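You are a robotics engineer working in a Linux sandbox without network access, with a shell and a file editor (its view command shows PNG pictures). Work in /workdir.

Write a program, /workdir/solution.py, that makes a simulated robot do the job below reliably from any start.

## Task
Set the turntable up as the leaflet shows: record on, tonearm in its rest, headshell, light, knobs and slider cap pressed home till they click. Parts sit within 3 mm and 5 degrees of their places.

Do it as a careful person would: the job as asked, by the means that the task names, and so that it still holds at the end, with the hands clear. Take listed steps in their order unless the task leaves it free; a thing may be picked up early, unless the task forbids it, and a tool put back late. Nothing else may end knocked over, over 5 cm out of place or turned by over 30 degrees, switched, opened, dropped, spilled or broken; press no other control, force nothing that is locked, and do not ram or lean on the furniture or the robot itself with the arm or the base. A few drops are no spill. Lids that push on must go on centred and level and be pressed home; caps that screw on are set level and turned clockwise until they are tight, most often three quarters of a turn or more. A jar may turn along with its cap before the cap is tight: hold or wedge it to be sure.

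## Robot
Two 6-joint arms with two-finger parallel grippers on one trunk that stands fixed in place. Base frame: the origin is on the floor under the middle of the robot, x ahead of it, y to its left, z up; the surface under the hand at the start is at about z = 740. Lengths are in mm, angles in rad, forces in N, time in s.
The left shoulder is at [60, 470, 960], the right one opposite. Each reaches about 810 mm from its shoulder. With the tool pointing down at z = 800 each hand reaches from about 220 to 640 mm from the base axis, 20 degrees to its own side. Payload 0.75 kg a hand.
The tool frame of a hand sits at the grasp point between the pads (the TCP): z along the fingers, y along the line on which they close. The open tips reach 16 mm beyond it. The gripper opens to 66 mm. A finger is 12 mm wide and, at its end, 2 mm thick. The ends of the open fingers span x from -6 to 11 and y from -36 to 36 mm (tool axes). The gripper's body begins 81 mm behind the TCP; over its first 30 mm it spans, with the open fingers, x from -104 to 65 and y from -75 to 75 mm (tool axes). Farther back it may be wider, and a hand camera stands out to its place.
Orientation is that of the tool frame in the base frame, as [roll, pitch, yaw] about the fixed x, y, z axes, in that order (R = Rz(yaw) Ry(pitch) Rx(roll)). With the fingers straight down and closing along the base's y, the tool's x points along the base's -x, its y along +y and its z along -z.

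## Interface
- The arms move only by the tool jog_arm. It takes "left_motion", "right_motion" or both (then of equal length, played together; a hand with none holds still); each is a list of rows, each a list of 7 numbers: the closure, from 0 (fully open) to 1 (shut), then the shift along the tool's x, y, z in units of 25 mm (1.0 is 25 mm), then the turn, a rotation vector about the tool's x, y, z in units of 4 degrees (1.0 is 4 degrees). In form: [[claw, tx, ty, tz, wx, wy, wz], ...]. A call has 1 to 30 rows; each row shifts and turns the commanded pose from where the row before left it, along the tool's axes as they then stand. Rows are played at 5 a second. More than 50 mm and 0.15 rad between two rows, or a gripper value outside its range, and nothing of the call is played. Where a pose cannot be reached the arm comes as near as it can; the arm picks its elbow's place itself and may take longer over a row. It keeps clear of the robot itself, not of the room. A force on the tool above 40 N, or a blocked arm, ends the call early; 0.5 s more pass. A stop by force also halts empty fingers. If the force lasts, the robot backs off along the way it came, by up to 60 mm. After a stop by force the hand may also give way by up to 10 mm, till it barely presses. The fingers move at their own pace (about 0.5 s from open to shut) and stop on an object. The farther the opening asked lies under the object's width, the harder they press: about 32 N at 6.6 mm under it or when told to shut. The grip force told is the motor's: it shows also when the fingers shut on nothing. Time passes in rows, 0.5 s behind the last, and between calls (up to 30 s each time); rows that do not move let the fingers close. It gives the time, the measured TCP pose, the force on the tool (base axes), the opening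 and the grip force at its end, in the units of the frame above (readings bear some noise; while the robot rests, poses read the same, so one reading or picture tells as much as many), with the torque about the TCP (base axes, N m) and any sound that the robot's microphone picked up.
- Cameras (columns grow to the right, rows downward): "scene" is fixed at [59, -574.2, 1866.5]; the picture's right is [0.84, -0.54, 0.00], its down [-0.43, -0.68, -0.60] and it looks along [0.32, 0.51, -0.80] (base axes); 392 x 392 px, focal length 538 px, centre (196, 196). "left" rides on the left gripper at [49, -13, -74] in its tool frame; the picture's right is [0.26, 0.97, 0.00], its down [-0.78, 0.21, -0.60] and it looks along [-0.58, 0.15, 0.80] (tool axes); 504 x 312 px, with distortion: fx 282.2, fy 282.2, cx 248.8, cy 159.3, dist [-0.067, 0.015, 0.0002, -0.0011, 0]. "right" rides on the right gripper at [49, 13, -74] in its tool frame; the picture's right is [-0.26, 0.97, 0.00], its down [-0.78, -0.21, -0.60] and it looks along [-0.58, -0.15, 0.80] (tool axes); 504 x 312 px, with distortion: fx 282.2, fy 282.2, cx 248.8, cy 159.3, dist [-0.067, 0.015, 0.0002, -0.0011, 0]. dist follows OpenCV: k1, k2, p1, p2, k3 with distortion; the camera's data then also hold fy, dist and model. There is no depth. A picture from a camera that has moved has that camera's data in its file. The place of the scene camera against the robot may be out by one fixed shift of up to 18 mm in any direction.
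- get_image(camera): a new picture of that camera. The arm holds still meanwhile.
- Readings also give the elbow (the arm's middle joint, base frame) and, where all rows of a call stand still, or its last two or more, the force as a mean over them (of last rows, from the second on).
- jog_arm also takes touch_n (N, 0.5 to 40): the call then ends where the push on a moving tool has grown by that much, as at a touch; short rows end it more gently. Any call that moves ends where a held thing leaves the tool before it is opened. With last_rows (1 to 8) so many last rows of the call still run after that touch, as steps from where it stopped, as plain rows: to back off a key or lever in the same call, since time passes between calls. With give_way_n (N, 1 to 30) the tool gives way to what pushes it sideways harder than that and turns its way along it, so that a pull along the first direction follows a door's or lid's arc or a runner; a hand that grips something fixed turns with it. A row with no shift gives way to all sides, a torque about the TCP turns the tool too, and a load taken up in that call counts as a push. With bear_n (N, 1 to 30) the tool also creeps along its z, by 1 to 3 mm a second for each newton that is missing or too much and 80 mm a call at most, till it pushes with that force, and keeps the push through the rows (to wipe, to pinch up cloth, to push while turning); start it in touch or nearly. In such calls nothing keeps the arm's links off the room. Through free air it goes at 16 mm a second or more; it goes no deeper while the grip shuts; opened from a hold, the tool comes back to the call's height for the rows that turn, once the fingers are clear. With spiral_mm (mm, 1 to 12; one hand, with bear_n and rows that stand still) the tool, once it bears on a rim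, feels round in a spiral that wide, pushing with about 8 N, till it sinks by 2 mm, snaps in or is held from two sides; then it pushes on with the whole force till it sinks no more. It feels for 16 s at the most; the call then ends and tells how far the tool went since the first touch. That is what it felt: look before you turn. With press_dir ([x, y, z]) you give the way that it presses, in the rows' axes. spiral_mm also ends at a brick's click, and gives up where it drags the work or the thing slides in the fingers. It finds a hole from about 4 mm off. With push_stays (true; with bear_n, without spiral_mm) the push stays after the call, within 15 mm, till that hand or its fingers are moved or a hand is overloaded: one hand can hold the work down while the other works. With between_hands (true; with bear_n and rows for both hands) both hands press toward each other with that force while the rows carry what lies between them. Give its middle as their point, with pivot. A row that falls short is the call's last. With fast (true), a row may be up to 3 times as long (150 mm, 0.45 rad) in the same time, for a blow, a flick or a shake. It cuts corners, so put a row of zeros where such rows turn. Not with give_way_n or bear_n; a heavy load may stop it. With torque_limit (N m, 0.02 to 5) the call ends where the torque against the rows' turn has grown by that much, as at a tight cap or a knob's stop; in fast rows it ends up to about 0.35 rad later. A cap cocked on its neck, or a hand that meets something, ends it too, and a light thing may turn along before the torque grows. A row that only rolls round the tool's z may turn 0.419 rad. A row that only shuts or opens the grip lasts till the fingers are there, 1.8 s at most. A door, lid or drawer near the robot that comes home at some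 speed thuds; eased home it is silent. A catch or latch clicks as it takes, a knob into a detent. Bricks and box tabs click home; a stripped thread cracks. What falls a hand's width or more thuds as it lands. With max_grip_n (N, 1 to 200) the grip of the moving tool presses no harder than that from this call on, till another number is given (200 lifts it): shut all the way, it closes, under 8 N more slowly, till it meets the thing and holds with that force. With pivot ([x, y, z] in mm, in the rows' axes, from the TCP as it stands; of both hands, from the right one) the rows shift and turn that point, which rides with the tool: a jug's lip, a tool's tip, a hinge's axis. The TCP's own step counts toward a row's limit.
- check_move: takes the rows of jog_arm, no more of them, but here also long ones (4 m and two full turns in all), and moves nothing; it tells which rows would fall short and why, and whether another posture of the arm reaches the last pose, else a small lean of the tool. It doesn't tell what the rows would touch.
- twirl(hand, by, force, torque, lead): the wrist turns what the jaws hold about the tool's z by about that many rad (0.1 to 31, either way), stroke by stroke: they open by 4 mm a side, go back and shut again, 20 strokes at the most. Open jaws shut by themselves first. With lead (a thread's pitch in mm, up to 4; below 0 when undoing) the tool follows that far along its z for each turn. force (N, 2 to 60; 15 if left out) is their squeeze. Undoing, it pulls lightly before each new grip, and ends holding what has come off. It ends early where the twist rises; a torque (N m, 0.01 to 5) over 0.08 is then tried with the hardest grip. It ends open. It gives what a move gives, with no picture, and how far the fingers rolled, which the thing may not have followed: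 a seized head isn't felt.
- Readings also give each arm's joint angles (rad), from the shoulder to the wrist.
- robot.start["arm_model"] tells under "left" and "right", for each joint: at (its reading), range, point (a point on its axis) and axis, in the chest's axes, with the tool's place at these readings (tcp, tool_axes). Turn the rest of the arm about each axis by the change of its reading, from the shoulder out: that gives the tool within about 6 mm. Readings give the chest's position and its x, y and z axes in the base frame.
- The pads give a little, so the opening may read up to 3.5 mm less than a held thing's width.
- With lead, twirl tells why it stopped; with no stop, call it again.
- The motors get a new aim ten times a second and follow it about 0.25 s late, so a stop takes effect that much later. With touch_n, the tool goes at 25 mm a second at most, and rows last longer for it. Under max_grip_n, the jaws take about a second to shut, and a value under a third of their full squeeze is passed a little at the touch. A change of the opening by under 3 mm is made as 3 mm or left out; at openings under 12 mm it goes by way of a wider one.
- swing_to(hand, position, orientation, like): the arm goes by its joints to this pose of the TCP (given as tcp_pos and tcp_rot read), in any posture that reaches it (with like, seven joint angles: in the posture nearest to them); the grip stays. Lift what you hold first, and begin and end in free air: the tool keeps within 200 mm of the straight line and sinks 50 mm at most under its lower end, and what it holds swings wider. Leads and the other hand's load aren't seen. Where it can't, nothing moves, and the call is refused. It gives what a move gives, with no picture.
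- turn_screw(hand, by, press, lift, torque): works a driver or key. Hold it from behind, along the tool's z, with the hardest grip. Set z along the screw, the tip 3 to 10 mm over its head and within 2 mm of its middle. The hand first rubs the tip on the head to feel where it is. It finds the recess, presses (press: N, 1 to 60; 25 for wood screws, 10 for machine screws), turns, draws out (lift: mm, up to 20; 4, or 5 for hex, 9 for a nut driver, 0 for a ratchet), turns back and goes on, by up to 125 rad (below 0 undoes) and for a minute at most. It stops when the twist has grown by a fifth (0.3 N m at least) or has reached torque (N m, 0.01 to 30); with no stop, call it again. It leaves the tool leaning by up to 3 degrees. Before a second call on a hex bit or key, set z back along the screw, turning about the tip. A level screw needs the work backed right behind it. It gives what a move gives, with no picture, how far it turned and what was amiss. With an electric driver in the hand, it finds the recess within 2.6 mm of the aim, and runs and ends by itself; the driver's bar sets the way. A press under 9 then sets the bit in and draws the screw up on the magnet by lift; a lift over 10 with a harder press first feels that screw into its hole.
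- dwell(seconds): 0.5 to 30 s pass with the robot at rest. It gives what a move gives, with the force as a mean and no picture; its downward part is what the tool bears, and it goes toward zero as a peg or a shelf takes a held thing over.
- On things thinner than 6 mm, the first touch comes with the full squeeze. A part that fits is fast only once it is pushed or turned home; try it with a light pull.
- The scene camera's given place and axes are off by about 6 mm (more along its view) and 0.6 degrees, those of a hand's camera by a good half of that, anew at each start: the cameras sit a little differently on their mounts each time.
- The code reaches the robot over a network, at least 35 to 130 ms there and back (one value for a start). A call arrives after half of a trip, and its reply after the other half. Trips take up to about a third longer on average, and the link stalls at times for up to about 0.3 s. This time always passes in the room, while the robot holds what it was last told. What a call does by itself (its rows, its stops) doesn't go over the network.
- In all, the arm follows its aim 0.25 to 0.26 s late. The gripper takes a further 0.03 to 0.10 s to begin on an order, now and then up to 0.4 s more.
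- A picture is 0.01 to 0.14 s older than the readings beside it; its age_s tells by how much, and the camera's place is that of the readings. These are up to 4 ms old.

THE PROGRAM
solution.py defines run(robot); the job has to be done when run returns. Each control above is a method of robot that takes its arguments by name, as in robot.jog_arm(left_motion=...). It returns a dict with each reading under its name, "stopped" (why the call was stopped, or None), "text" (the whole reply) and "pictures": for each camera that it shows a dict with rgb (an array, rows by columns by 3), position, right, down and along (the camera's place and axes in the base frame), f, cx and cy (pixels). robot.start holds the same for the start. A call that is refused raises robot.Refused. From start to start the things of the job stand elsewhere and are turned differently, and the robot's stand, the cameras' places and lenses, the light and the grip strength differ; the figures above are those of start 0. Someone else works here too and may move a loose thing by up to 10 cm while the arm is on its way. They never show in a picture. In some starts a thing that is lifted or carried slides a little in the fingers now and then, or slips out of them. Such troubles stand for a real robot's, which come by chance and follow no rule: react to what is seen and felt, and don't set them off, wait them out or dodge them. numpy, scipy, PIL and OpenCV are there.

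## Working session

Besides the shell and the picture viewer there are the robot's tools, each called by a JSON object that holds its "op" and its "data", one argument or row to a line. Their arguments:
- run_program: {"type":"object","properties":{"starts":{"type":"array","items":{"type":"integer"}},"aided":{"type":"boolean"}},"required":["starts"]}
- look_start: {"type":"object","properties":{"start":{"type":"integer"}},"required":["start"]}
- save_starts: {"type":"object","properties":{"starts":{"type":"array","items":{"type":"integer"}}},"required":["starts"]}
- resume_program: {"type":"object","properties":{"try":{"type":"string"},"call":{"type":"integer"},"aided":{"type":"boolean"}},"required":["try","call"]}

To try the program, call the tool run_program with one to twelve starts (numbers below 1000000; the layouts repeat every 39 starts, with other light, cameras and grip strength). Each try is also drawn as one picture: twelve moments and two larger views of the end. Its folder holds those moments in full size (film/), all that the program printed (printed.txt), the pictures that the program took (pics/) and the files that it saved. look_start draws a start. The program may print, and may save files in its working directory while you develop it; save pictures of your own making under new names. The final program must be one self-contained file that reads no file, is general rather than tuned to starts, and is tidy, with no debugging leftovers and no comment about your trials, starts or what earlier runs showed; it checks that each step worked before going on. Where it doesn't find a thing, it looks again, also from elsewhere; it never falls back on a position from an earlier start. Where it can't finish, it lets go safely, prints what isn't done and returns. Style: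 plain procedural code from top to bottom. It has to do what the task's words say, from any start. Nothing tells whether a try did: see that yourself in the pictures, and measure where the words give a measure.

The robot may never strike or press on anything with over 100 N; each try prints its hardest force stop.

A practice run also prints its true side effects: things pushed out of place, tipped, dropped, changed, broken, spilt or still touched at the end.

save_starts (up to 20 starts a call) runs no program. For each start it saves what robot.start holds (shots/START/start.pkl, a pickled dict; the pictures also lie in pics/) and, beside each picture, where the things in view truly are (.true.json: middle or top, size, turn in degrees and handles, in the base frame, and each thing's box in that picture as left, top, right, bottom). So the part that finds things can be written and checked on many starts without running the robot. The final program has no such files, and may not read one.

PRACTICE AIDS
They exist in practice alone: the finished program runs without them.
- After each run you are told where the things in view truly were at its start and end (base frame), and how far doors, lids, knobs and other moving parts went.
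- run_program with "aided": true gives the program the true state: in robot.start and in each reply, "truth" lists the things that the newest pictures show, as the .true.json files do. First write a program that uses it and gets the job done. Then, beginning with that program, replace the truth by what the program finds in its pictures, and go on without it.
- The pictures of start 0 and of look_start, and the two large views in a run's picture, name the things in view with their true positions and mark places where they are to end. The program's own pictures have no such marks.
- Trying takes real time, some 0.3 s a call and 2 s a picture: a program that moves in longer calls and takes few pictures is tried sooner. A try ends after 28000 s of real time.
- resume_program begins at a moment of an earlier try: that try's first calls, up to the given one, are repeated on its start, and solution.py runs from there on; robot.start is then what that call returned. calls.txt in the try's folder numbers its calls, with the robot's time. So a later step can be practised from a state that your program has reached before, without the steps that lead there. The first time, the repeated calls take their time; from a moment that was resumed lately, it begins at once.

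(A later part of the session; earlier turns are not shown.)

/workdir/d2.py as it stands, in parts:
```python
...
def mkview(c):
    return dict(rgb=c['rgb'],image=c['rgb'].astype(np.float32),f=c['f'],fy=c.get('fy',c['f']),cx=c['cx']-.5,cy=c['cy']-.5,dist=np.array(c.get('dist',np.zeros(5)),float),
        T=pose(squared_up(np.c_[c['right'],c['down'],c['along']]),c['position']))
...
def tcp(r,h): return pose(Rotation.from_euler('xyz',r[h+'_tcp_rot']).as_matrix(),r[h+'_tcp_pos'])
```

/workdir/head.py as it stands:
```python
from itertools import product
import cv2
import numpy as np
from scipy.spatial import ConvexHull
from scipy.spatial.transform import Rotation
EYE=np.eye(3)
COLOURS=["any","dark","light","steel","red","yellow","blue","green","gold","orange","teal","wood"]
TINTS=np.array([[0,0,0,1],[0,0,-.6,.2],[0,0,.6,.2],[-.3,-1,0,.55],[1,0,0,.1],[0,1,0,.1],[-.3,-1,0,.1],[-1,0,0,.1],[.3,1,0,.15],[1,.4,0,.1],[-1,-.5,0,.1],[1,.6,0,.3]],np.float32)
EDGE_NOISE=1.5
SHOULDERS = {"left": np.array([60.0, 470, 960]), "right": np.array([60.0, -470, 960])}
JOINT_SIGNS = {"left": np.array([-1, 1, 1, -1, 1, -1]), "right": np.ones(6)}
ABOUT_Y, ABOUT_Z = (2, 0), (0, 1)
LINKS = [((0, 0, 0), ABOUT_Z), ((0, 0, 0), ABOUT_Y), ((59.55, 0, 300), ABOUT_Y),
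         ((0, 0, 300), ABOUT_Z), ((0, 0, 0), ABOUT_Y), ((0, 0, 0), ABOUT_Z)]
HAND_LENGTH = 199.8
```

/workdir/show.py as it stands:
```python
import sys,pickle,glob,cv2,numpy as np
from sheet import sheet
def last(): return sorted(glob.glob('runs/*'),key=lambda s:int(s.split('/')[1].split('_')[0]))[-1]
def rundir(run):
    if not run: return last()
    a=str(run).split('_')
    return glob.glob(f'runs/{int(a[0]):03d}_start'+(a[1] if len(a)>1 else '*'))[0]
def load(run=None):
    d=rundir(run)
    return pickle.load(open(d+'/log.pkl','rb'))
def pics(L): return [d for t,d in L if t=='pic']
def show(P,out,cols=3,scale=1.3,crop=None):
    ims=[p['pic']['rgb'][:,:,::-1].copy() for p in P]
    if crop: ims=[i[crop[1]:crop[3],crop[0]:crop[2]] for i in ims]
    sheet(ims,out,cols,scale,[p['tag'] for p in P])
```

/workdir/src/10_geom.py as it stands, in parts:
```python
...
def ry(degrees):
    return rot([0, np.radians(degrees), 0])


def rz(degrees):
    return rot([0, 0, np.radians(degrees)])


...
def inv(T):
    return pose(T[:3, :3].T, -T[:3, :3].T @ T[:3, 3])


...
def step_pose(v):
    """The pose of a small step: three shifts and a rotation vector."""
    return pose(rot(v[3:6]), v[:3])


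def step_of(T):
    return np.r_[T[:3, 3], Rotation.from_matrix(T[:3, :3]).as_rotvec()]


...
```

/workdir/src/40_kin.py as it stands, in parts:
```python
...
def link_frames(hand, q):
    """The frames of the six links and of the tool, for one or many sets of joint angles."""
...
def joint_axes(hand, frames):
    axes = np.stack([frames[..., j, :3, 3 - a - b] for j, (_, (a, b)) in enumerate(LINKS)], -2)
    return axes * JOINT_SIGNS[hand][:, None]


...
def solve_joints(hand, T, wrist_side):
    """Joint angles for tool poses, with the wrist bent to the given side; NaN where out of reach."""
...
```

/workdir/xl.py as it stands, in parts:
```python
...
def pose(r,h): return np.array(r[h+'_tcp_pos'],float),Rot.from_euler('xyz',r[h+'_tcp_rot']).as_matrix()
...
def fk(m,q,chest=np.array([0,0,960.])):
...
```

```bash
cd /workdir && cat > an11.py <<'EOF'
exec(open('d2.py').read()+open('src/40_kin.py').read())
from xl import fk
from scipy.optimize import least_squares
JI=[0,1,3,4,5,6]
MASSES=[(1,.8,(10,0,210)),(2,.32,(0,0,110)),(3,.41,(0,0,-45)),(4,.115,(0,0,42)),(5,.25,(0,0,105)),(5,.6,(-24,0,115))]
def gravity(h,q):
    Fr=link_frames(h,q);ax=joint_axes(h,Fr)
    return sum(np.cross(ax,(Fr[...,k,None,:3,:]@np.r_[c,1])-Fr[...,:6,:3,3])[...,2]*(np.arange(6)<=k)*-9.81e-3*m for k,m,c in MASSES)
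for run in ('8','9_13','9_19','9_23'):
    L=load(run);M=L[0][1]['arm_model']
    for h in ('right','left'):
        D=[];last=None
        for t,p in L:
            if t=='move' and p['h']==h: prev=last;last=p
            if t=='pic' and p['cam']==h and p['tag'][:3]=='cal':
                r=p['r'];q=np.array(r[h+'_joint angles'])[JI];T=tcp(r,h);q2=solve_joints(h,T,np.sign(q[4]))
                pp,R,_,_=fk(M[h],last['qc']);qc=solve_joints(h,pose(R,pp),np.sign(q[4]))
                pp,R,_,_=fk(M[h],prev['qc']);qp=solve_joints(h,pose(R,pp),np.sign(q[4]))
                if pp is None: continue
                a=link_frames(h,qp)[6];b=link_frames(h,qc)[6];s=step_of(inv(b)@a)
                qb=solve_joints(h,b@step_pose(.1*s),np.sign(q[4]))
                D.append((q2,qc,np.sign(qc-qb)*(np.abs(qc-qb)>.002)*(np.sign(qc-qb)==np.sign(qc-qp))))
        q2,qc,dr=map(np.array,zip(*D));g=gravity(h,q2);out=[]
        for j in range(6):
            k=dr[:,j]!=0;B=np.c_[g[k,j],-dr[k,j],np.ones(k.sum())*.01];y=1e3*(q2-qc)[k,j]
            s=least_squares(lambda c:np.r_[B@c-y,1e-3*c],[0,0,0],loss='soft_l1');c=s.x
            out.append('%5.1f %4.1f %4.1f (%3.1f)'%(c[0],c[1],c[2]/100,1.5*np.median(np.abs(s.fun[:-3]))))
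        print(run.ljust(5),h[0],' | '.join(out))
print(np.abs(g).mean(0))
EOF
python an11.py
```

```text
8     r   0.0  0.0  0.0 (nan) |   2.9 12.7 -2.4 (2.6) |   0.6  7.6  3.2 (4.3) |   4.7  5.9  0.9 (3.3) |   0.1  7.4  0.0 (4.3) | -66.6  5.5 -2.7 (2.8)
8     l   0.0  0.0  0.0 (nan) |   2.1 12.9  3.8 (1.6) |   9.5 10.3 -27.7 (5.1) | -14.9 24.1 -7.9 (1.0) |  13.4  3.3  0.0 (4.3) | 1567.2  8.3 -2.7 (2.4)
9_13  r   0.0  4.0  0.4 (2.4) |   2.8 13.3 -1.7 (2.3) |   1.5  8.5  3.9 (5.9) |   6.2  2.7 -0.2 (2.6) |   6.0  2.9 -1.4 (4.2) | -12.0  6.7  1.2 (3.4)
9_13  l   0.0  3.5  0.0 (2.2) |   0.9 12.4 13.2 (3.1) |   4.7  9.0 -9.1 (5.7) |   9.2  2.2 -1.3 (2.4) |   2.3  1.8  0.5 (3.6) |  25.4  5.6 -0.9 (2.7)
9_19  r   0.0  2.8  0.2 (2.1) |   1.4 12.1  8.9 (2.1) |   5.4  8.6 -13.0 (2.9) |   6.7  2.4  0.7 (2.1) |   4.5  2.6  1.0 (3.7) |  23.1  6.8 -0.4 (2.9)
9_19  l   0.0  2.8 -0.6 (2.4) |   0.8 12.2 13.2 (4.5) |  -2.1  5.3 19.1 (6.0) |  11.5  1.6  0.2 (3.4) |  15.5  0.5 -2.9 (5.0) |  11.7  4.3  1.7 (3.6)
9_23  r   0.0  4.2 -0.1 (2.2) |   2.2 12.6  3.2 (3.4) |   2.1  5.4 -0.5 (3.7) |  10.7  2.9 -2.0 (3.4) |   7.4  2.5 -0.9 (4.3) | -19.8  5.7  0.8 (4.0)
9_23  l   0.0  2.7  0.5 (1.6) |   1.7 12.2  6.4 (2.3) |  -2.8  6.7 20.6 (2.7) |  11.1  3.2 -1.0 (3.3) |   6.9  0.0  0.9 (3.0) |  -8.7  5.1  1.5 (5.0)
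[0.   7.81 4.04 0.22 0.18 0.03]
numpy/_core/fromnumeric.py:3860: RuntimeWarning: Mean of empty slice.
  return _methods._mean(a, axis=axis, dtype=dtype,
numpy/_core/_methods.py:144: RuntimeWarning: invalid value encountered in scalar divide
  ret = ret.dtype.type(ret / rcount)
```

```bash
cd /workdir && cat > e2.py <<'EOF'
import pickle
JI=[0,1,3,4,5,6]
def tcp(r,h): return pose(Rotation.from_euler('xyz',r[h+'_tcp_rot']).as_matrix(),r[h+'_tcp_pos'])
def run(robot):
    L=[];h='right'
    robot.swing_to(hand='left',position=[300,450,1050],orientation=[np.pi,0,np.pi])
    T=pose(rz(35)@ry(180-25),[470,-100,900]);q0=solve_joints(h,T,1)
    r=robot.swing_to(hand=h,position=T[:3,3].tolist(),orientation=Rotation.from_matrix(T[:3,:3]).as_euler('xyz').tolist(),like=np.insert(q0,2,0).tolist())
    def go(q,pad,pic=False):
        nonlocal T
        T2=link_frames(h,q)[6];s=step_of(inv(T)@T2);T=T2
        r=robot.jog_arm(right_motion=[[0,*(s[:3]/25).tolist(),*(np.degrees(s[3:])/4).tolist()]]+[[0]*7]*pad)
        c=robot.get_image(camera=h)['pictures'][h] if pic else None
        L.append((q.copy(),r,c))
    for k in range(4): go(q0,4,True)
    for j in (None,0,2,4):
        seq=list(range(0,14))+list(range(14,-14,-1))+list(range(-14,1))
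        if j is not None: seq=list(range(0,10))+list(range(10,-6,-1))
        for k in seq: go(q0+k*0.002*(np.array([1,-1.5,-1,1,1,1]) if j is None else np.eye(6)[j]),3,j is None and k%4==0)
    pickle.dump((q0,L),open('log.pkl','wb'))
EOF
cat head.py src/10_geom.py src/40_kin.py e2.py > solution.py
```

```text
(no output)
```

{"op": "run_program", "data": {
  "starts": [27]
}}

```text
start 27: the program ran to its end; ended at 197 s after 160 calls; force stops 0; side effects: none; picture: runs/010_start27/film.png
truly, at the start (base frame, mm): turntable base middle [405.0, -25.0, 780.0], turned -88.0 degrees; spindle hub middle [245.0, 94.0, 761.0], turned 88.0 degrees; platter middle [314.0, 288.0, 747.0], turned 84.0 degrees; slipmat middle [449.0, 256.0, 832.0], turned -85.0 degrees; single adapter middle [229.0, -46.0, 748.0], turned 59.0 degrees; vinyl record middle [507.0, 260.0, 835.0], turned -85.0 degrees; tonearm middle [430.0, -248.0, 753.0], turned -93.0 degrees; counterweight middle [445.0, -337.0, 770.0], turned -105.0 degrees; headshell middle [232.0, -221.0, 749.0], turned -72.0 degrees; target light middle [562.0, -57.0, 747.0], turned -153.0 degrees; red knob middle [316.0, -385.0, 749.0], turned 139.0 degrees; yellow knob middle [215.0, -147.0, 749.0], turned -6.0 degrees; blue knob middle [376.0, -340.0, 749.0], turned 156.0 degrees; slider cap middle [569.0, -286.0, 747.0], turned -164.0 degrees; parts block middle [469.0, -343.0, 750.0], turned -105.0 degrees; record rack middle [478.0, 258.0, 760.0], turned -85.0 degrees
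truly, at the end (base frame, mm): turntable base middle [405.0, -25.0, 780.0], turned -88.0 degrees; spindle hub middle [245.0, 94.0, 761.0], turned 88.0 degrees; platter middle [314.0, 288.0, 747.0], turned 84.0 degrees; slipmat middle [449.0, 256.0, 832.0], turned -85.0 degrees; single adapter middle [229.0, -46.0, 748.0], turned 59.0 degrees; vinyl record middle [507.0, 260.0, 835.0], turned -85.0 degrees; tonearm middle [430.0, -248.0, 753.0], turned -93.0 degrees; counterweight middle [445.0, -337.0, 770.0], turned -105.0 degrees; headshell middle [232.0, -221.0, 749.0], turned -72.0 degrees; target light middle [562.0, -57.0, 747.0], turned -153.0 degrees; red knob middle [316.0, -385.0, 749.0], turned 139.0 degrees; yellow knob middle [215.0, -147.0, 749.0], turned -6.0 degrees; blue knob middle [376.0, -340.0, 749.0], turned 156.0 degrees; slider cap middle [569.0, -286.0, 747.0], turned -164.0 degrees; leaflet middle [713.0, 12.0, 873.0], turned -92.0 degrees; parts block middle [469.0, -343.0, 750.0], turned -105.0 degrees
```

```bash
cd /workdir && cat > an12.py <<'EOF'
exec(open('d2.py').read()+open('src/40_kin.py').read())
np.set_printoptions(precision=1)
JI=[0,1,3,4,5,6];h='right'
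q0,L=load('10');print(q0)
for i,(q,r,c) in enumerate(L):
    if i<4 or i>=61 and i<113 or i<61 and i%1==0 and i<40:
        a=np.array(r[h+'_joint angles'])[JI];b=solve_joints(h,tcp(r,h),1)
        s='%3d '%i+' '.join('%5.1f'%x for x in 1e3*(q-q0))+' | '+' '.join('%5.0f'%x for x in 1e3*(a-q0))+' | '+' '.join('%5.1f'%x for x in 1e3*(b-q0))+' | '+str(r[h+'_ft_force'])
        if i<75 or i>=87: print(s,*([step_of(inv(tcp(r,h))@mkview(c)['T'])*[1,1,1,1e3,1e3,1e3]] if c else []))
print(L[5][1]['text'])
EOF
python an12.py
```

```text
[ 0.8  0.5  1.5 -0.1  0.7  0.2]
  0   0.0   0.0   0.0   0.0   0.0   0.0 |    -4    10     5    -0     1     7 |  -4.1  10.1   4.7  -2.3   2.0  10.0 | [2.1, 1.8, 1.5] [  48.2   13.5  -74.2 -451.2 -580.8 1758. ]
  1   0.0   0.0   0.0   0.0   0.0   0.0 |    -4    10     7    -0     1     7 |  -4.5   9.4   7.8   0.2  -1.7   6.1 | [1.4, 2.1, 2.3] [  48.    13.7  -74.3 -447.9 -581.7 1758.8]
  2   0.0   0.0   0.0   0.0   0.0   0.0 |    -4    10     7    -0     1     7 |  -4.1  10.1   7.5  -1.1   0.2   7.5 | [1.1, 0.6, 2.1] [  48.    13.7  -74.1 -449.9 -581.6 1758.7]
  3   0.0   0.0   0.0   0.0   0.0   0.0 |    -4    10     7    -0     1     7 |  -3.8  10.0   8.6  -1.4  -0.9   8.0 | [1.2, 0.6, 2.2] [  48.1   13.6  -74.1 -449.4 -580.9 1758.3]
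  4   0.0   0.0   0.0   0.0   0.0   0.0 |    -4    10     9    -0     1     5 |  -3.7  11.2   7.1   0.3   1.2   5.1 | [1.2, -0.3, 2.2] [  48.2   13.5  -74.1 -449.8 -583.1 1759.2]
  5   2.0  -3.0  -2.0   2.0   2.0   2.0 |    -4    10     9    -0     4     5 |  -3.3  11.1   7.9  -1.1   3.8   7.4 | [-2.8, -2.5, 0.5]
  6   4.0  -6.0  -4.0   4.0   4.0   4.0 |    -0    10     7     2     8     5 |  -0.3  10.4   8.5  -0.8   5.9   9.9 | [-1.1, -0.5, 0.0]
  7   6.0  -9.0  -6.0   6.0   6.0   6.0 |    -0    10     7    11     9     2 |   0.4   9.9   9.6   8.6   7.1   3.7 | [-0.1, 0.4, -0.2]
  8   8.0 -12.0  -8.0   8.0   8.0   8.0 |     1    10     5    11    13     2 |   0.2   9.9   7.8   9.4  10.7   2.9 | [-4.0, -4.1, -1.8] [  47.9   13.5  -74.3 -449.3 -581.  1758.6]
  9  10.0 -15.0 -10.0  10.0  10.0  10.0 |     7    10     5     5    11    10 |   5.9  11.4   4.1   5.5  12.4  11.8 | [0.3, -0.9, -1.6]
 10  12.0 -18.0 -12.0  12.0  12.0  12.0 |    10    10     5     4    13    14 |   9.4  10.2   5.0   3.5  13.0  16.4 | [0.0, -1.0, -2.6]
 11  14.0 -21.0 -14.0  14.0  14.0  14.0 |    10    10    -3    12    23    16 |   9.3   9.4  -1.6  12.6  22.2  15.7 | [-1.3, -1.4, -3.0]
 12  16.0 -24.0 -16.0  16.0  16.0  16.0 |    12    10    -3    16    18    16 |  11.0   9.6  -3.3  14.7  18.3  17.4 | [3.0, 2.5, -3.7] [  48.3   13.5  -74.1 -450.7 -582.  1757.8]
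 13  18.0 -27.0 -18.0  18.0  18.0  18.0 |    14     8    -5    16    22    16 |  13.4   9.0  -5.2  15.3  20.7  16.3 | [0.3, -0.5, -3.8]
 14  20.0 -30.0 -20.0  20.0  20.0  20.0 |    17     6    -7    16    22    19 |  16.6   5.6  -5.5  14.7  20.3  20.3 | [0.5, 0.2, -4.1]
 15  22.0 -33.0 -22.0  22.0  22.0  22.0 |    19     3    -7    16    25    23 |  19.6   2.1  -6.4  13.7  24.8  25.4 | [1.2, -0.6, -3.0]
 16  24.0 -36.0 -24.0  24.0  24.0  24.0 |    19    -1   -12    25    34    23 |  19.2  -1.1 -12.0  23.8  33.9  23.9 | [1.1, 1.0, -3.8] [  47.9   13.4  -74.2 -450.5 -581.6 1758.9]
 17  26.0 -39.0 -26.0  26.0  26.0  26.0 |    22    -9   -12    25    27    24 |  21.6  -8.3 -13.2  25.0  27.8  25.2 | [5.0, 3.4, -1.7]
 18  28.0 -42.0 -28.0  28.0  28.0  28.0 |    24    -9   -14    25    30    28 |  24.0  -9.9 -11.2  23.5  27.6  28.4 | [2.5, 0.5, -3.3]
 19  26.0 -39.0 -26.0  26.0  26.0  26.0 |    24    -9   -14    25    27    28 |  23.6  -9.9 -12.4  26.0  26.3  26.2 | [5.5, 5.1, -2.5]
 20  24.0 -36.0 -24.0  24.0  24.0  24.0 |    24   -11   -14    21    27    28 |  24.2  -9.7 -13.9  20.2  27.7  28.1 | [3.2, 1.8, -1.7] [  48.2   13.4  -74.5 -450.2 -582.5 1758.6]
 21  22.0 -33.0 -22.0  22.0  22.0  22.0 |    24   -11   -14    21    23    28 |  23.8 -11.5 -10.8  21.2  20.1  26.9 | [2.5, 2.4, -0.5]
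 22  20.0 -30.0 -20.0  20.0  20.0  20.0 |    24   -11   -14    18    22    26 |  24.7 -11.5 -10.7  14.9  18.9  31.3 | [0.3, 0.7, 0.3]
 23  18.0 -27.0 -18.0  18.0  18.0  18.0 |    21   -11   -10    19    22    21 |  21.1 -11.3 -10.1  19.2  20.6  23.2 | [-0.6, 0.0, 0.1]
 24  16.0 -24.0 -16.0  16.0  16.0  16.0 |    19   -11   -10    21    20    19 |  17.6 -10.0 -11.9  21.4  20.9  18.5 | [1.4, 1.2, 1.1] [  48.3   13.3  -74.  -450.2 -582.5 1757.7]
 25  14.0 -21.0 -14.0  14.0  14.0  14.0 |    17   -11    -7    12    13    17 |  17.6 -11.2  -6.2  12.0  11.7  19.0 | [1.8, 2.5, 1.6]
 26  12.0 -18.0 -12.0  12.0  12.0  12.0 |    17    -9    -7    12    16    17 |  17.4  -8.2  -7.3   9.3  15.4  21.1 | [-3.0, -1.2, 1.2]
 27  10.0 -15.0 -10.0  10.0  10.0  10.0 |    14    -6    -7    11    13    16 |  14.1  -6.8  -5.8  11.0  12.3  16.9 | [-2.0, 1.3, 1.7]
 28   8.0 -12.0  -8.0   8.0   8.0   8.0 |    14    -4    -5    11    11    16 |  13.6  -4.8  -4.1   9.6   8.7  17.7 | [1.0, 1.3, 2.5] [  48.1   13.5  -74.3 -449.  -581.  1757.9]
 29   6.0  -9.0  -6.0   6.0   6.0   6.0 |    10    -1    -2    11     6     2 |   9.8  -1.2  -0.2  12.5   5.1   1.7 | [1.2, 1.8, 2.8]
 30   4.0  -6.0  -4.0   4.0   4.0   4.0 |     8     3     0    11     6    -0 |   6.8   2.6   0.3  12.6   3.8  -1.7 | [0.0, 0.1, 1.9]
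 31   2.0  -3.0  -2.0   2.0   2.0   2.0 |     5     6     0    11     4    -2 |   4.9   6.1   1.2  11.7   3.7  -2.5 | [-0.2, 0.7, 1.6]
 32   0.0   0.0   0.0   0.0   0.0   0.0 |     1     8     4    11    -1    -5 |   1.0   8.3   3.6  11.3  -0.9  -6.4 | [0.3, 1.2, 2.2] [  47.9   13.6  -74.1 -449.1 -582.4 1758.4]
 33  -2.0   3.0   2.0  -2.0  -2.0  -2.0 |    -0    12     7     9    -6    -7 |  -0.8  10.9   8.4  10.8  -6.3  -7.4 | [0.3, 0.9, 2.8]
 34  -4.0   6.0   4.0  -4.0  -4.0  -4.0 |    -0    15     7    -8    -1    -5 |  -0.5  14.1   8.2  -8.9   0.3  -5.1 | [-1.0, -0.5, 2.6]
 35  -6.0   9.0   6.0  -6.0  -6.0  -6.0 |    -0    15     9    -8    -3    -5 |  -0.4  16.5   8.1  -9.1  -1.9  -4.7 | [2.5, 1.1, 3.8]
 36  -8.0  12.0   8.0  -8.0  -8.0  -8.0 |    -2    17    14    -8   -11    -5 |  -2.6  18.2  13.8 -10.5 -11.3  -3.3 | [0.1, 1.7, 2.9] [  48.4   13.4  -74.3 -449.4 -581.4 1758.7]
 37 -10.0  15.0  10.0 -10.0 -10.0 -10.0 |    -6    22    16   -10   -11    -7 |  -5.8  23.4  16.0 -11.2 -11.6  -6.3 | [-2.9, -0.8, 2.0]
 38 -12.0  18.0  12.0 -12.0 -12.0 -12.0 |    -7    29    16   -12   -11    -7 |  -8.7  28.3  17.8 -10.3 -13.5  -9.2 | [-1.1, -1.2, 2.1]
 39 -14.0  21.0  14.0 -14.0 -14.0 -14.0 |   -11    33    16   -12   -10    -9 | -11.2  31.5  18.3 -11.4 -12.0  -9.6 | [-1.2, -2.0, 1.2]
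 61   0.0   0.0   0.0   0.0   0.0   0.0 |    -2    34    16    -8     4    -0 |  -2.1  34.5  15.5  -9.7   4.1   0.9 | [-0.1, -0.5, -4.6]
 62   2.0   0.0   0.0   0.0   0.0   0.0 |     1    33    16    -8     4     3 |  -0.0  32.3  15.6  -7.1   1.9   2.7 | [3.6, 1.4, -3.6]
 63   4.0   0.0   0.0   0.0   0.0   0.0 |     3    33    14    -8     4     5 |   1.8  31.4  15.0  -7.9   3.5   4.8 | [1.2, -1.0, -3.0]
 64   6.0   0.0   0.0   0.0   0.0   0.0 |     5    31    14   -10     6     9 |   4.3  31.5  13.7  -9.1   4.9   8.1 | [0.2, -0.8, -2.6]
 65   8.0   0.0   0.0   0.0   0.0   0.0 |     8    31    12   -10     6     9 |   7.5  30.2  14.2 -10.2   6.0  10.8 | [0.7, -1.0, -3.7]
 66  10.0   0.0   0.0   0.0   0.0   0.0 |     8    31    12   -10     6     9 |   8.0  30.1  13.1  -9.6   6.0   8.8 | [-1.0, -1.1, -2.8]
 67  12.0   0.0   0.0   0.0   0.0   0.0 |     8    31    10     2     9     3 |   9.3  29.8  12.5   0.1   8.8   6.6 | [-1.8, -1.5, -3.0]
 68  14.0   0.0   0.0   0.0   0.0   0.0 |    10    29    10     2     9     3 |   9.4  28.9  12.6   0.6   7.3   4.4 | [-1.1, -0.8, -2.9]
 69  16.0   0.0   0.0   0.0   0.0   0.0 |    12    29     9     2    11     2 |  12.6  29.6   9.7   0.7  11.6   5.3 | [-0.3, -0.5, -2.5]
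 70  18.0   0.0   0.0   0.0   0.0   0.0 |    14    29     9     2    11     2 |  12.6  29.7   8.1   1.6  12.0   2.7 | [0.7, 0.8, -2.0]
 71  20.0   0.0   0.0   0.0   0.0   0.0 |    15    29     9     4     9     2 |  13.8  28.3  10.1   3.7   7.0   0.5 | [2.5, 1.8, -2.3]
 72  18.0   0.0   0.0   0.0   0.0   0.0 |    15    27     9     4     8    -0 |  14.2  27.9   9.9   3.5   5.6   0.1 | [3.3, 2.4, -2.1]
 73  16.0   0.0   0.0   0.0   0.0   0.0 |    15    27     9     5     8    -2 |  15.0  27.6   9.4   4.3   6.3  -1.7 | [0.9, 1.2, -2.7]
 74  14.0   0.0   0.0   0.0   0.0   0.0 |    15    27     7     7     6    -7 |  14.9  27.4   8.9   6.7   5.7  -5.4 | [1.5, 1.2, -0.8]
 87   0.0   0.0   0.0   0.0   0.0   0.0 |    -4    24     7     4    -1    -4 |  -5.0  23.7   7.5   2.4  -1.9  -3.3 | [3.9, 3.5, -0.8]
 88   0.0   0.0   2.0   0.0   0.0   0.0 |    -4    24     7     4    -1    -4 |  -5.2  23.3   8.6   4.3  -2.9  -3.0 | [3.1, 3.7, 0.0]
 89   0.0   0.0   4.0   0.0   0.0   0.0 |    -4    24     7     4    -1    -4 |  -5.3  23.8   7.5   6.1  -0.5  -6.4 | [5.2, 3.5, -0.4]
 90   0.0   0.0   6.0   0.0   0.0   0.0 |    -4    24    10     4    -3    -4 |  -4.2  24.3  10.8   2.8  -1.9  -2.7 | [5.4, 5.1, -0.1]
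 91   0.0   0.0   8.0   0.0   0.0   0.0 |    -4    24    17     4    -8    -4 |  -4.7  23.5  16.7   5.5  -7.3  -4.8 | [5.4, 6.2, 0.3]
 92   0.0   0.0  10.0   0.0   0.0   0.0 |    -4    22    17     4     8    -4 |  -3.9  23.6  16.3   2.8   7.7  -1.3 | [0.1, 0.1, -1.7]
 93   0.0   0.0  12.0   0.0   0.0   0.0 |    -4    22    17     4     8    -4 |  -3.9  23.4  16.1   2.8   8.0  -1.3 | [2.4, 2.0, 0.2]
 94   0.0   0.0  14.0   0.0   0.0   0.0 |    -4    22    17     2     4    -4 |  -3.8  22.9  17.2   1.5   4.6  -2.0 | [3.5, 3.0, 0.1]
 95   0.0   0.0  16.0   0.0   0.0   0.0 |    -4    22    17     2     4    -4 |  -3.6  22.8  17.7   1.3   4.2  -1.7 | [5.5, 4.0, 0.5]
 96   0.0   0.0  18.0   0.0   0.0   0.0 |    -4    22    19     2     1    -4 |  -4.2  22.7  18.1   3.9   1.5  -4.1 | [5.1, 3.0, -0.1]
 97   0.0   0.0  20.0   0.0   0.0   0.0 |    -4    22    21    -0     8    -4 |  -3.9  22.2  20.2   1.0   7.3  -3.5 | [0.7, 0.2, -0.2]
 98   0.0   0.0  18.0   0.0   0.0   0.0 |    -4    22    21    -0    11    -4 |  -3.3  22.3  20.0  -1.4  10.8  -1.2 | [-1.1, -1.6, -0.5]
 99   0.0   0.0  16.0   0.0   0.0   0.0 |    -4    22    21    -5     4    -0 |  -3.5  21.6  21.3  -5.2   3.5  -0.4 | [3.0, 2.1, -0.6]
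100   0.0   0.0  14.0   0.0   0.0   0.0 |    -2    22    21    -7     4    -0 |  -3.2  21.6  21.3  -5.3   3.6  -0.0 | [2.8, 1.6, 0.1]
101   0.0   0.0  12.0   0.0   0.0   0.0 |    -2    22    21    -3     3    -0 |  -2.7  22.1  20.3  -5.5   2.1   4.3 | [2.8, 1.4, -0.6]
102   0.0   0.0  10.0   0.0   0.0   0.0 |    -2    22    21    -3     3    -0 |  -3.4  22.0  20.1  -2.2   2.0   1.2 | [0.5, 0.3, -0.2]
103   0.0   0.0   8.0   0.0   0.0   0.0 |    -2    22    19    -3     4    -0 |  -2.7  22.0  19.2  -3.7   5.1   1.0 | [-2.0, -3.5, -0.8]
104   0.0   0.0   6.0   0.0   0.0   0.0 |    -2    22    19    -2     8    -0 |  -2.7  20.6  20.0  -1.2   7.5   0.9 | [-2.5, -3.1, -2.1]
105   0.0   0.0   4.0   0.0   0.0   0.0 |    -2    20    16    -2     3    -0 |  -2.9  21.3  16.1  -0.5   1.4   0.1 | [0.9, 0.3, -1.3]
106   0.0   0.0   2.0   0.0   0.0   0.0 |    -2    20    16    -3     3    -0 |  -2.0  20.6  16.8  -4.5  -0.1   4.0 | [-1.7, -1.1, -1.4]
107   0.0   0.0   0.0   0.0   0.0   0.0 |    -2    20    14    -3     3    -0 |  -1.9  21.0  14.9  -3.8   3.5   3.4 | [-2.2, -2.6, -0.9]
108   0.0   0.0  -2.0   0.0   0.0   0.0 |    -2    20    10    -3     9     2 |  -2.0  21.1   9.9  -3.2   8.3   2.5 | [-4.5, -4.3, -1.3]
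109   0.0   0.0  -4.0   0.0   0.0   0.0 |    -2    20     9    -3     9     2 |  -1.9  21.3   8.4  -3.2   9.6   2.6 | [-3.6, -3.6, -1.4]
110   0.0   0.0  -6.0   0.0   0.0   0.0 |    -2    20     7    -3    -1    -0 |  -2.5  20.2   8.6  -2.2  -1.9  -0.5 | [1.5, 0.4, -0.1]
111   0.0   0.0  -8.0   0.0   0.0   0.0 |    -2    20     7    -3     1     2 |  -2.6  20.8   6.2  -1.4   1.8  -1.4 | [-3.2, -2.4, -1.7]
112   0.0   0.0 -10.0   0.0   0.0   0.0 |    -2    20     5    -3     4     2 |  -1.9  20.7   5.4  -4.4   4.2   1.4 | [-3.2, -4.2, -2.9]
clock: 13.1
left_tcp_pos: [300.1, 450.0, 1045.6]
left_tcp_rot: [3.141, -0.019, 3.138]
left_ft_force: [3.1, -1.3, 1.3]
left_mean force: [3.25, -1.0, 0.92]
left_torque: [0.04, 0.0, 0.07]
left_gripper_width: 66.1
left_grasp_force: 0.0
left_joint angles: [0.084, -0.377, 0.0, 2.0, 0.0, 1.538, 0.079]
left_elbow: [5.0, 475.0, 1260.8]
right_tcp_pos: [468.6, -104.1, 890.8]
right_tcp_rot: [-3.14, 0.414, -2.54]
right_ft_force: [-2.8, -2.5, 0.5]
right_mean force: [-2.15, -2.39, 0.33]
right_torque: [0.1, -0.04, -0.09]
right_gripper_width: 66.1
right_grasp_force: 0.0
right_joint angles: [0.752, 0.494, 0.0, 1.496, -0.091, 0.745, 0.204]
right_elbow: [202.0, -337.0, 1195.9]
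right joints allow a turn about the tool's z of: [2.793, -3.142]
chest position: [0.1, 0.1, 959.9]
chest axes: [[1.0, 0.0, 0.0], [0.0, 1.0, 0.0], [0.0, 0.0, 1.0]]
```

```bash
cd /workdir && cat > an12.py <<'EOF'
exec(open('d2.py').read()+open('src/40_kin.py').read())
np.set_printoptions(precision=1)
JI=[0,1,3,4,5,6];h='right'
q0,L=load('10');T0=link_frames(h,q0)[6]
for i,(q,r,c) in enumerate(L):
    if 24<=i<48 or 61<=i<72 or 113<=i<139:
        a=np.array(r[h+'_joint angles'])[JI];T=tcp(r,h);C=link_frames(h,q)[6]
        f=lambda T:' '.join('%5.1f'%x for x in np.r_[(T[:3,3]-T0[:3,3])@rz(43),1e3*step_of(T@inv(T0))[3:]@rz(43)])
        print('%3d '%i+f(C)+' | '+f(T)+' | '+' '.join('%3.0f'%x for x in 1e3*(q-q0))+' | '+' '.join('%3.0f'%x for x in 1e3*(a-q0)))
EOF
python an12.py
```

```text
 24   3.0  10.9  17.6  21.6 -24.7  -5.6 |   0.2  12.4   7.9  26.9  -1.7  -8.8 |  16 -24 -16  16  16  16 |  19 -11 -10  21  20  19
 25   2.6   9.5  15.4  18.8 -21.6  -4.9 |   0.3  11.2   7.3  18.8  -6.5  -5.1 |  14 -21 -14  14  14  14 |  17 -11  -7  12  13  17
 26   2.3   8.1  13.2  16.1 -18.5  -4.3 |  -0.2  10.7   5.8  16.9  -1.1  -6.4 |  12 -18 -12  12  12  12 |  17  -9  -7  12  16  17
 27   1.9   6.8  11.0  13.4 -15.5  -3.6 |  -0.1   9.1   4.7  16.9  -1.1  -6.4 |  10 -15 -10  10  10  10 |  14  -6  -7  11  13  16
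 28   1.6   5.4   8.8  10.6 -12.4  -2.9 |  -0.1   8.7   3.3  16.0  -1.0  -6.8 |   8 -12  -8   8   8   8 |  14  -4  -5  11  11  16
 29   1.2   4.1   6.6   8.0  -9.3  -2.2 |  -0.8   7.0   0.2  12.1   3.7   3.0 |   6  -9  -6   6   6   6 |  10  -1  -2  11   6   2
 30   0.8   2.7   4.4   5.3  -6.2  -1.5 |  -1.0   5.4  -2.0  10.7   6.9   3.2 |   4  -6  -4   4   4   4 |   8   3   0  11   6  -0
 31   0.4   1.3   2.2   2.6  -3.1  -0.8 |  -1.4   4.2  -4.2   9.5  11.1   2.3 |   2  -3  -2   2   2   2 |   5   6   0  11   4  -2
 32   0.0   0.0   0.0   0.0   0.0   0.0 |  -1.5   2.1  -5.9   7.7  11.4   2.5 |   0   0   0   0   0   0 |   1   8   4  11  -1  -5
 33  -0.4  -1.3  -2.2  -2.6   3.1   0.8 |  -2.2   1.1  -8.6   7.0  13.5   2.1 |  -2   3   2  -2  -2  -2 |  -0  12   7   9  -6  -7
 34  -0.9  -2.7  -4.4  -5.2   6.2   1.5 |  -3.4  -1.5 -10.6 -10.3  22.9   7.7 |  -4   6   4  -4  -4  -4 |  -0  15   7  -8  -1  -5
 35  -1.3  -4.0  -6.6  -7.8   9.4   2.3 |  -3.1  -1.5 -11.7 -10.3  22.9   7.7 |  -6   9   6  -6  -6  -6 |  -0  15   9  -8  -3  -5
 36  -1.8  -5.4  -8.7 -10.4  12.5   3.2 |  -3.3  -2.7 -13.9 -10.6  20.9   5.7 |  -8  12   8  -8  -8  -8 |  -2  17  14  -8 -11  -5
 37  -2.3  -6.7 -10.9 -12.9  15.7   4.0 |  -4.4  -4.5 -17.5 -12.4  28.2   5.5 | -10  15  10 -10 -10 -10 |  -6  22  16 -10 -11  -7
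 38  -2.7  -8.0 -13.1 -15.4  18.8   4.8 |  -5.0  -6.0 -20.7 -12.7  33.3   5.1 | -12  18  12 -12 -12 -12 |  -7  29  16 -12 -11  -7
 39  -3.2  -9.4 -15.2 -17.9  22.0   5.7 |  -5.8  -7.5 -22.7 -13.8  38.5   3.4 | -14  21  14 -14 -14 -14 | -11  33  16 -12 -10  -9
 40  -3.7 -10.7 -17.4 -20.4  25.2   6.5 |  -5.4  -8.0 -23.2 -14.2  35.5   3.3 | -16  24  16 -16 -16 -16 | -11  33  19 -12 -15  -9
 41  -4.3 -12.0 -19.6 -22.9  28.4   7.4 |  -7.2  -9.4 -27.3 -19.2  48.2   9.6 | -18  27  18 -18 -18 -18 | -14  38  21 -14 -11 -21
 42  -4.8 -13.3 -21.7 -25.4  31.5   8.3 |  -6.8 -11.6 -28.8 -23.4  44.7  12.0 | -20  30  20 -20 -20 -20 | -18  41  23 -15 -20 -24
 43  -5.4 -14.6 -23.9 -27.8  34.7   9.2 |  -7.3 -12.7 -30.7 -24.8  48.9  12.2 | -22  33  22 -22 -22 -22 | -19  43  26 -17 -22 -24
 44  -5.9 -16.0 -26.1 -30.2  37.9  10.2 |  -7.8 -13.1 -32.2 -25.2  52.9  11.9 | -24  36  24 -24 -24 -24 | -19  45  26 -19 -22 -24
 45  -6.5 -17.3 -28.2 -32.6  41.2  11.1 |  -8.3 -13.3 -34.6 -26.7  56.1  13.1 | -26  39  26 -26 -26 -26 | -19  50  26 -21 -22 -24
 46  -7.1 -18.6 -30.4 -35.0  44.4  12.1 |  -8.7 -15.4 -36.3 -28.3  58.3  12.4 | -28  42  28 -28 -28 -28 | -23  52  28 -21 -24 -28
 47  -6.5 -17.3 -28.2 -32.6  41.2  11.1 |  -9.7 -15.8 -36.9 -28.6  63.4  12.1 | -26  39  26 -26 -26 -26 | -25  54  28 -21 -18 -28
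 61   0.0   0.0   0.0   0.0   0.0   0.0 |  -8.0  -2.5 -24.6  -8.9  54.0   0.7 |   0   0   0   0   0   0 |  -2  34  16  -8   4  -0
 62   0.0   1.1   0.0  -0.0   0.0   2.0 |  -7.4  -1.0 -23.3  -5.7  49.6   0.3 |   2   0   0   0   0   0 |   1  33  16  -8   4   3
 63   0.0   2.2   0.0   0.0   0.0   4.0 |  -7.4  -0.2 -22.7  -5.7  49.6   0.3 |   4   0   0   0   0   0 |   3  33  14  -8   4   5
 64   0.0   3.3   0.0   0.0   0.0   6.0 |  -7.3   1.0 -22.4  -5.7  49.6   0.3 |   6   0   0   0   0   0 |   5  31  14 -10   6   9
 65   0.1   4.4   0.0   0.0   0.0   8.0 |  -7.4   2.6 -21.9  -5.8  49.6   1.3 |   8   0   0   0   0   0 |   8  31  12 -10   6   9
 66   0.1   5.5   0.0   0.0  -0.0  10.0 |  -7.1   2.9 -21.5  -6.0  48.6   3.3 |  10   0   0   0   0   0 |   8  31  12 -10   6   9
 67   0.1   6.6   0.0  -0.0  -0.0  12.0 |  -7.5   4.9 -21.4   1.8  50.6   2.5 |  12   0   0   0   0   0 |   8  31  10   2   9   3
 68   0.1   7.7   0.0   0.0  -0.0  14.0 |  -7.2   5.1 -20.9   1.5  48.6   4.5 |  14   0   0   0   0   0 |  10  29  10   2   9   3
 69   0.1   8.8   0.0   0.0   0.0  16.0 |  -7.1   6.8 -20.6   1.7  50.6   6.5 |  16   0   0   0   0   0 |  12  29   9   2  11   2
 70   0.1   9.9   0.0   0.0  -0.0  18.0 |  -6.7   6.9 -20.1   1.5  49.6   8.5 |  18   0   0   0   0   0 |  14  29   9   2  11   2
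 71   0.1  11.0   0.0   0.0   0.0  20.0 |  -6.3   7.9 -19.7   2.8  45.4  11.3 |  20   0   0   0   0   0 |  15  29   9   4   9   2
113   0.0   0.0   0.0   0.0   0.0   0.0 |  -4.0  -1.7 -13.7  -3.4  32.1  -1.8 |   0   0   0   0   0   0 |  -2  20   5  -3   6   2
114  -0.4  -0.0  -0.2  -0.1   2.0  -0.2 |  -4.1  -1.6 -13.7  -3.4  32.1  -1.8 |   0   0   0   0   2   0 |  -2  20   5  -3   6   2
115  -0.7  -0.1  -0.3  -0.2   4.0  -0.3 |  -4.2  -1.6 -13.8  -3.4  32.1  -1.8 |   0   0   0   0   4   0 |  -2  20   5  -3   6   2
116  -1.1  -0.1  -0.5  -0.2   6.0  -0.5 |  -4.1  -1.5 -13.8  -3.6  31.1  -1.8 |   0   0   0   0   6   0 |  -0  20   7  -3   4   2
117  -1.5  -0.1  -0.7  -0.3   8.0  -0.7 |  -4.3  -1.5 -14.0  -3.6  31.1  -1.8 |   0   0   0   0   8   0 |  -0  20   7  -3   4   2
118  -1.8  -0.1  -0.8  -0.4  10.0  -0.8 |  -5.8  -1.5 -14.5  -4.3  39.3  -2.6 |   0   0   0   0  10   0 |  -0  20   7  -5  13   2
119  -2.2  -0.2  -1.0  -0.5  11.9  -1.0 |  -5.9  -1.5 -14.6  -4.3  39.3  -2.6 |   0   0   0   0  12   0 |  -0  20   7  -5  13   2
120  -2.5  -0.2  -1.1  -0.6  13.9  -1.2 |  -6.1  -1.4 -14.7  -4.0  41.3  -2.6 |   0   0   0   0  14   0 |  -0  20   9  -5  13   2
121  -2.9  -0.2  -1.3  -0.7  15.9  -1.3 |  -6.2  -1.3 -14.7  -4.0  41.3  -2.6 |   0   0   0   0  16   0 |  -0  19   9  -5  13   2
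122  -3.3  -0.3  -1.5  -0.7  17.9  -1.5 |  -7.1  -1.5 -15.4  -3.7  43.3  -2.5 |   0   0   0   0  18   0 |  -0  19  10  -5  13   2
123  -3.6  -0.3  -1.6  -0.8  19.9  -1.7 |  -8.0  -1.2 -16.4  -3.3  46.2  -2.5 |   0   0   0   0  20   0 |  -0  19  14  -3  15   2
124  -3.3  -0.3  -1.5  -0.7  17.9  -1.5 |  -8.9  -1.2 -16.6  -2.7  51.2  -2.5 |   0   0   0   0  18   0 |  -0  19  14  -3  18   2
125  -2.9  -0.2  -1.3  -0.7  15.9  -1.3 |  -8.7  -1.2 -16.5  -2.9  49.2  -2.5 |   0   0   0   0  16   0 |  -0  19  12  -3  18   2
126  -2.5  -0.2  -1.1  -0.6  13.9  -1.2 |  -8.7  -1.1 -16.3  -2.9  49.2  -2.5 |   0   0   0   0  14   0 |  -0  19  12  -3  20   2
127  -2.2  -0.2  -1.0  -0.5  11.9  -1.0 |  -8.3  -0.1 -16.1   1.9  49.6  -5.5 |   0   0   0   0  12   0 |  -0  19  12   2  18   2
128  -1.8  -0.1  -0.8  -0.4  10.0  -0.8 |  -8.1  -0.2 -15.9   1.9  49.6  -5.5 |   0   0   0   0  10   0 |  -0  19  10   2  18   2
129  -1.5  -0.1  -0.7  -0.3   8.0  -0.7 |  -7.0  -0.0 -15.4   1.9  43.5  -4.1 |   0   0   0   0   8   0 |  -0  19  10   2  13  -0
130  -1.1  -0.1  -0.5  -0.2   6.0  -0.5 |  -6.9  -0.0 -15.3   0.8  42.6  -1.5 |   0   0   0   0   6   0 |  -0  19  10   2  13  -0
131  -0.7  -0.1  -0.3  -0.2   4.0  -0.3 |  -5.8  -0.8 -14.6  -2.9  36.1  -1.8 |   0   0   0   0   4   0 |  -0  19  10  -3   8  -0
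132  -0.4  -0.0  -0.2  -0.1   2.0  -0.2 |  -5.7  -0.8 -14.5  -2.9  36.1  -1.8 |   0   0   0   0   2   0 |  -0  19  10  -3   8   2
133   0.0   0.0   0.0   0.0   0.0   0.0 |  -5.6  -0.8 -14.4  -2.9  36.1  -1.8 |   0   0   0   0   0   0 |  -0  19  10  -3   8   2
134   0.4   0.0   0.2   0.1  -2.0   0.2 |  -5.3   0.0 -14.4   1.4  33.5  -2.7 |   0   0   0   0  -2   0 |  -0  19   9   2   6   2
135   0.7   0.1   0.3   0.2  -4.0   0.3 |  -5.2   0.2 -14.2   3.3  33.2  -4.9 |   0   0   0   0  -4   0 |  -0  19   9   4   6   2
136   1.1   0.1   0.5   0.2  -6.0   0.5 |  -3.3  -0.2 -13.6   0.1  24.6  -1.8 |   0   0   0   0  -6   0 |  -0  19   9  -0  -3   2
137   1.4   0.1   0.7   0.3  -8.0   0.7 |  -3.2  -0.3 -13.6   0.1  24.6  -1.8 |   0   0   0   0  -8   0 |  -0  19   9  -0  -3   2
138   1.8   0.1   0.8   0.4 -10.0   0.8 |  -3.2  -0.3 -13.4   0.1  24.6  -1.8 |   0   0   0   0 -10   0 |  -0  19   9  -0  -3   2
```

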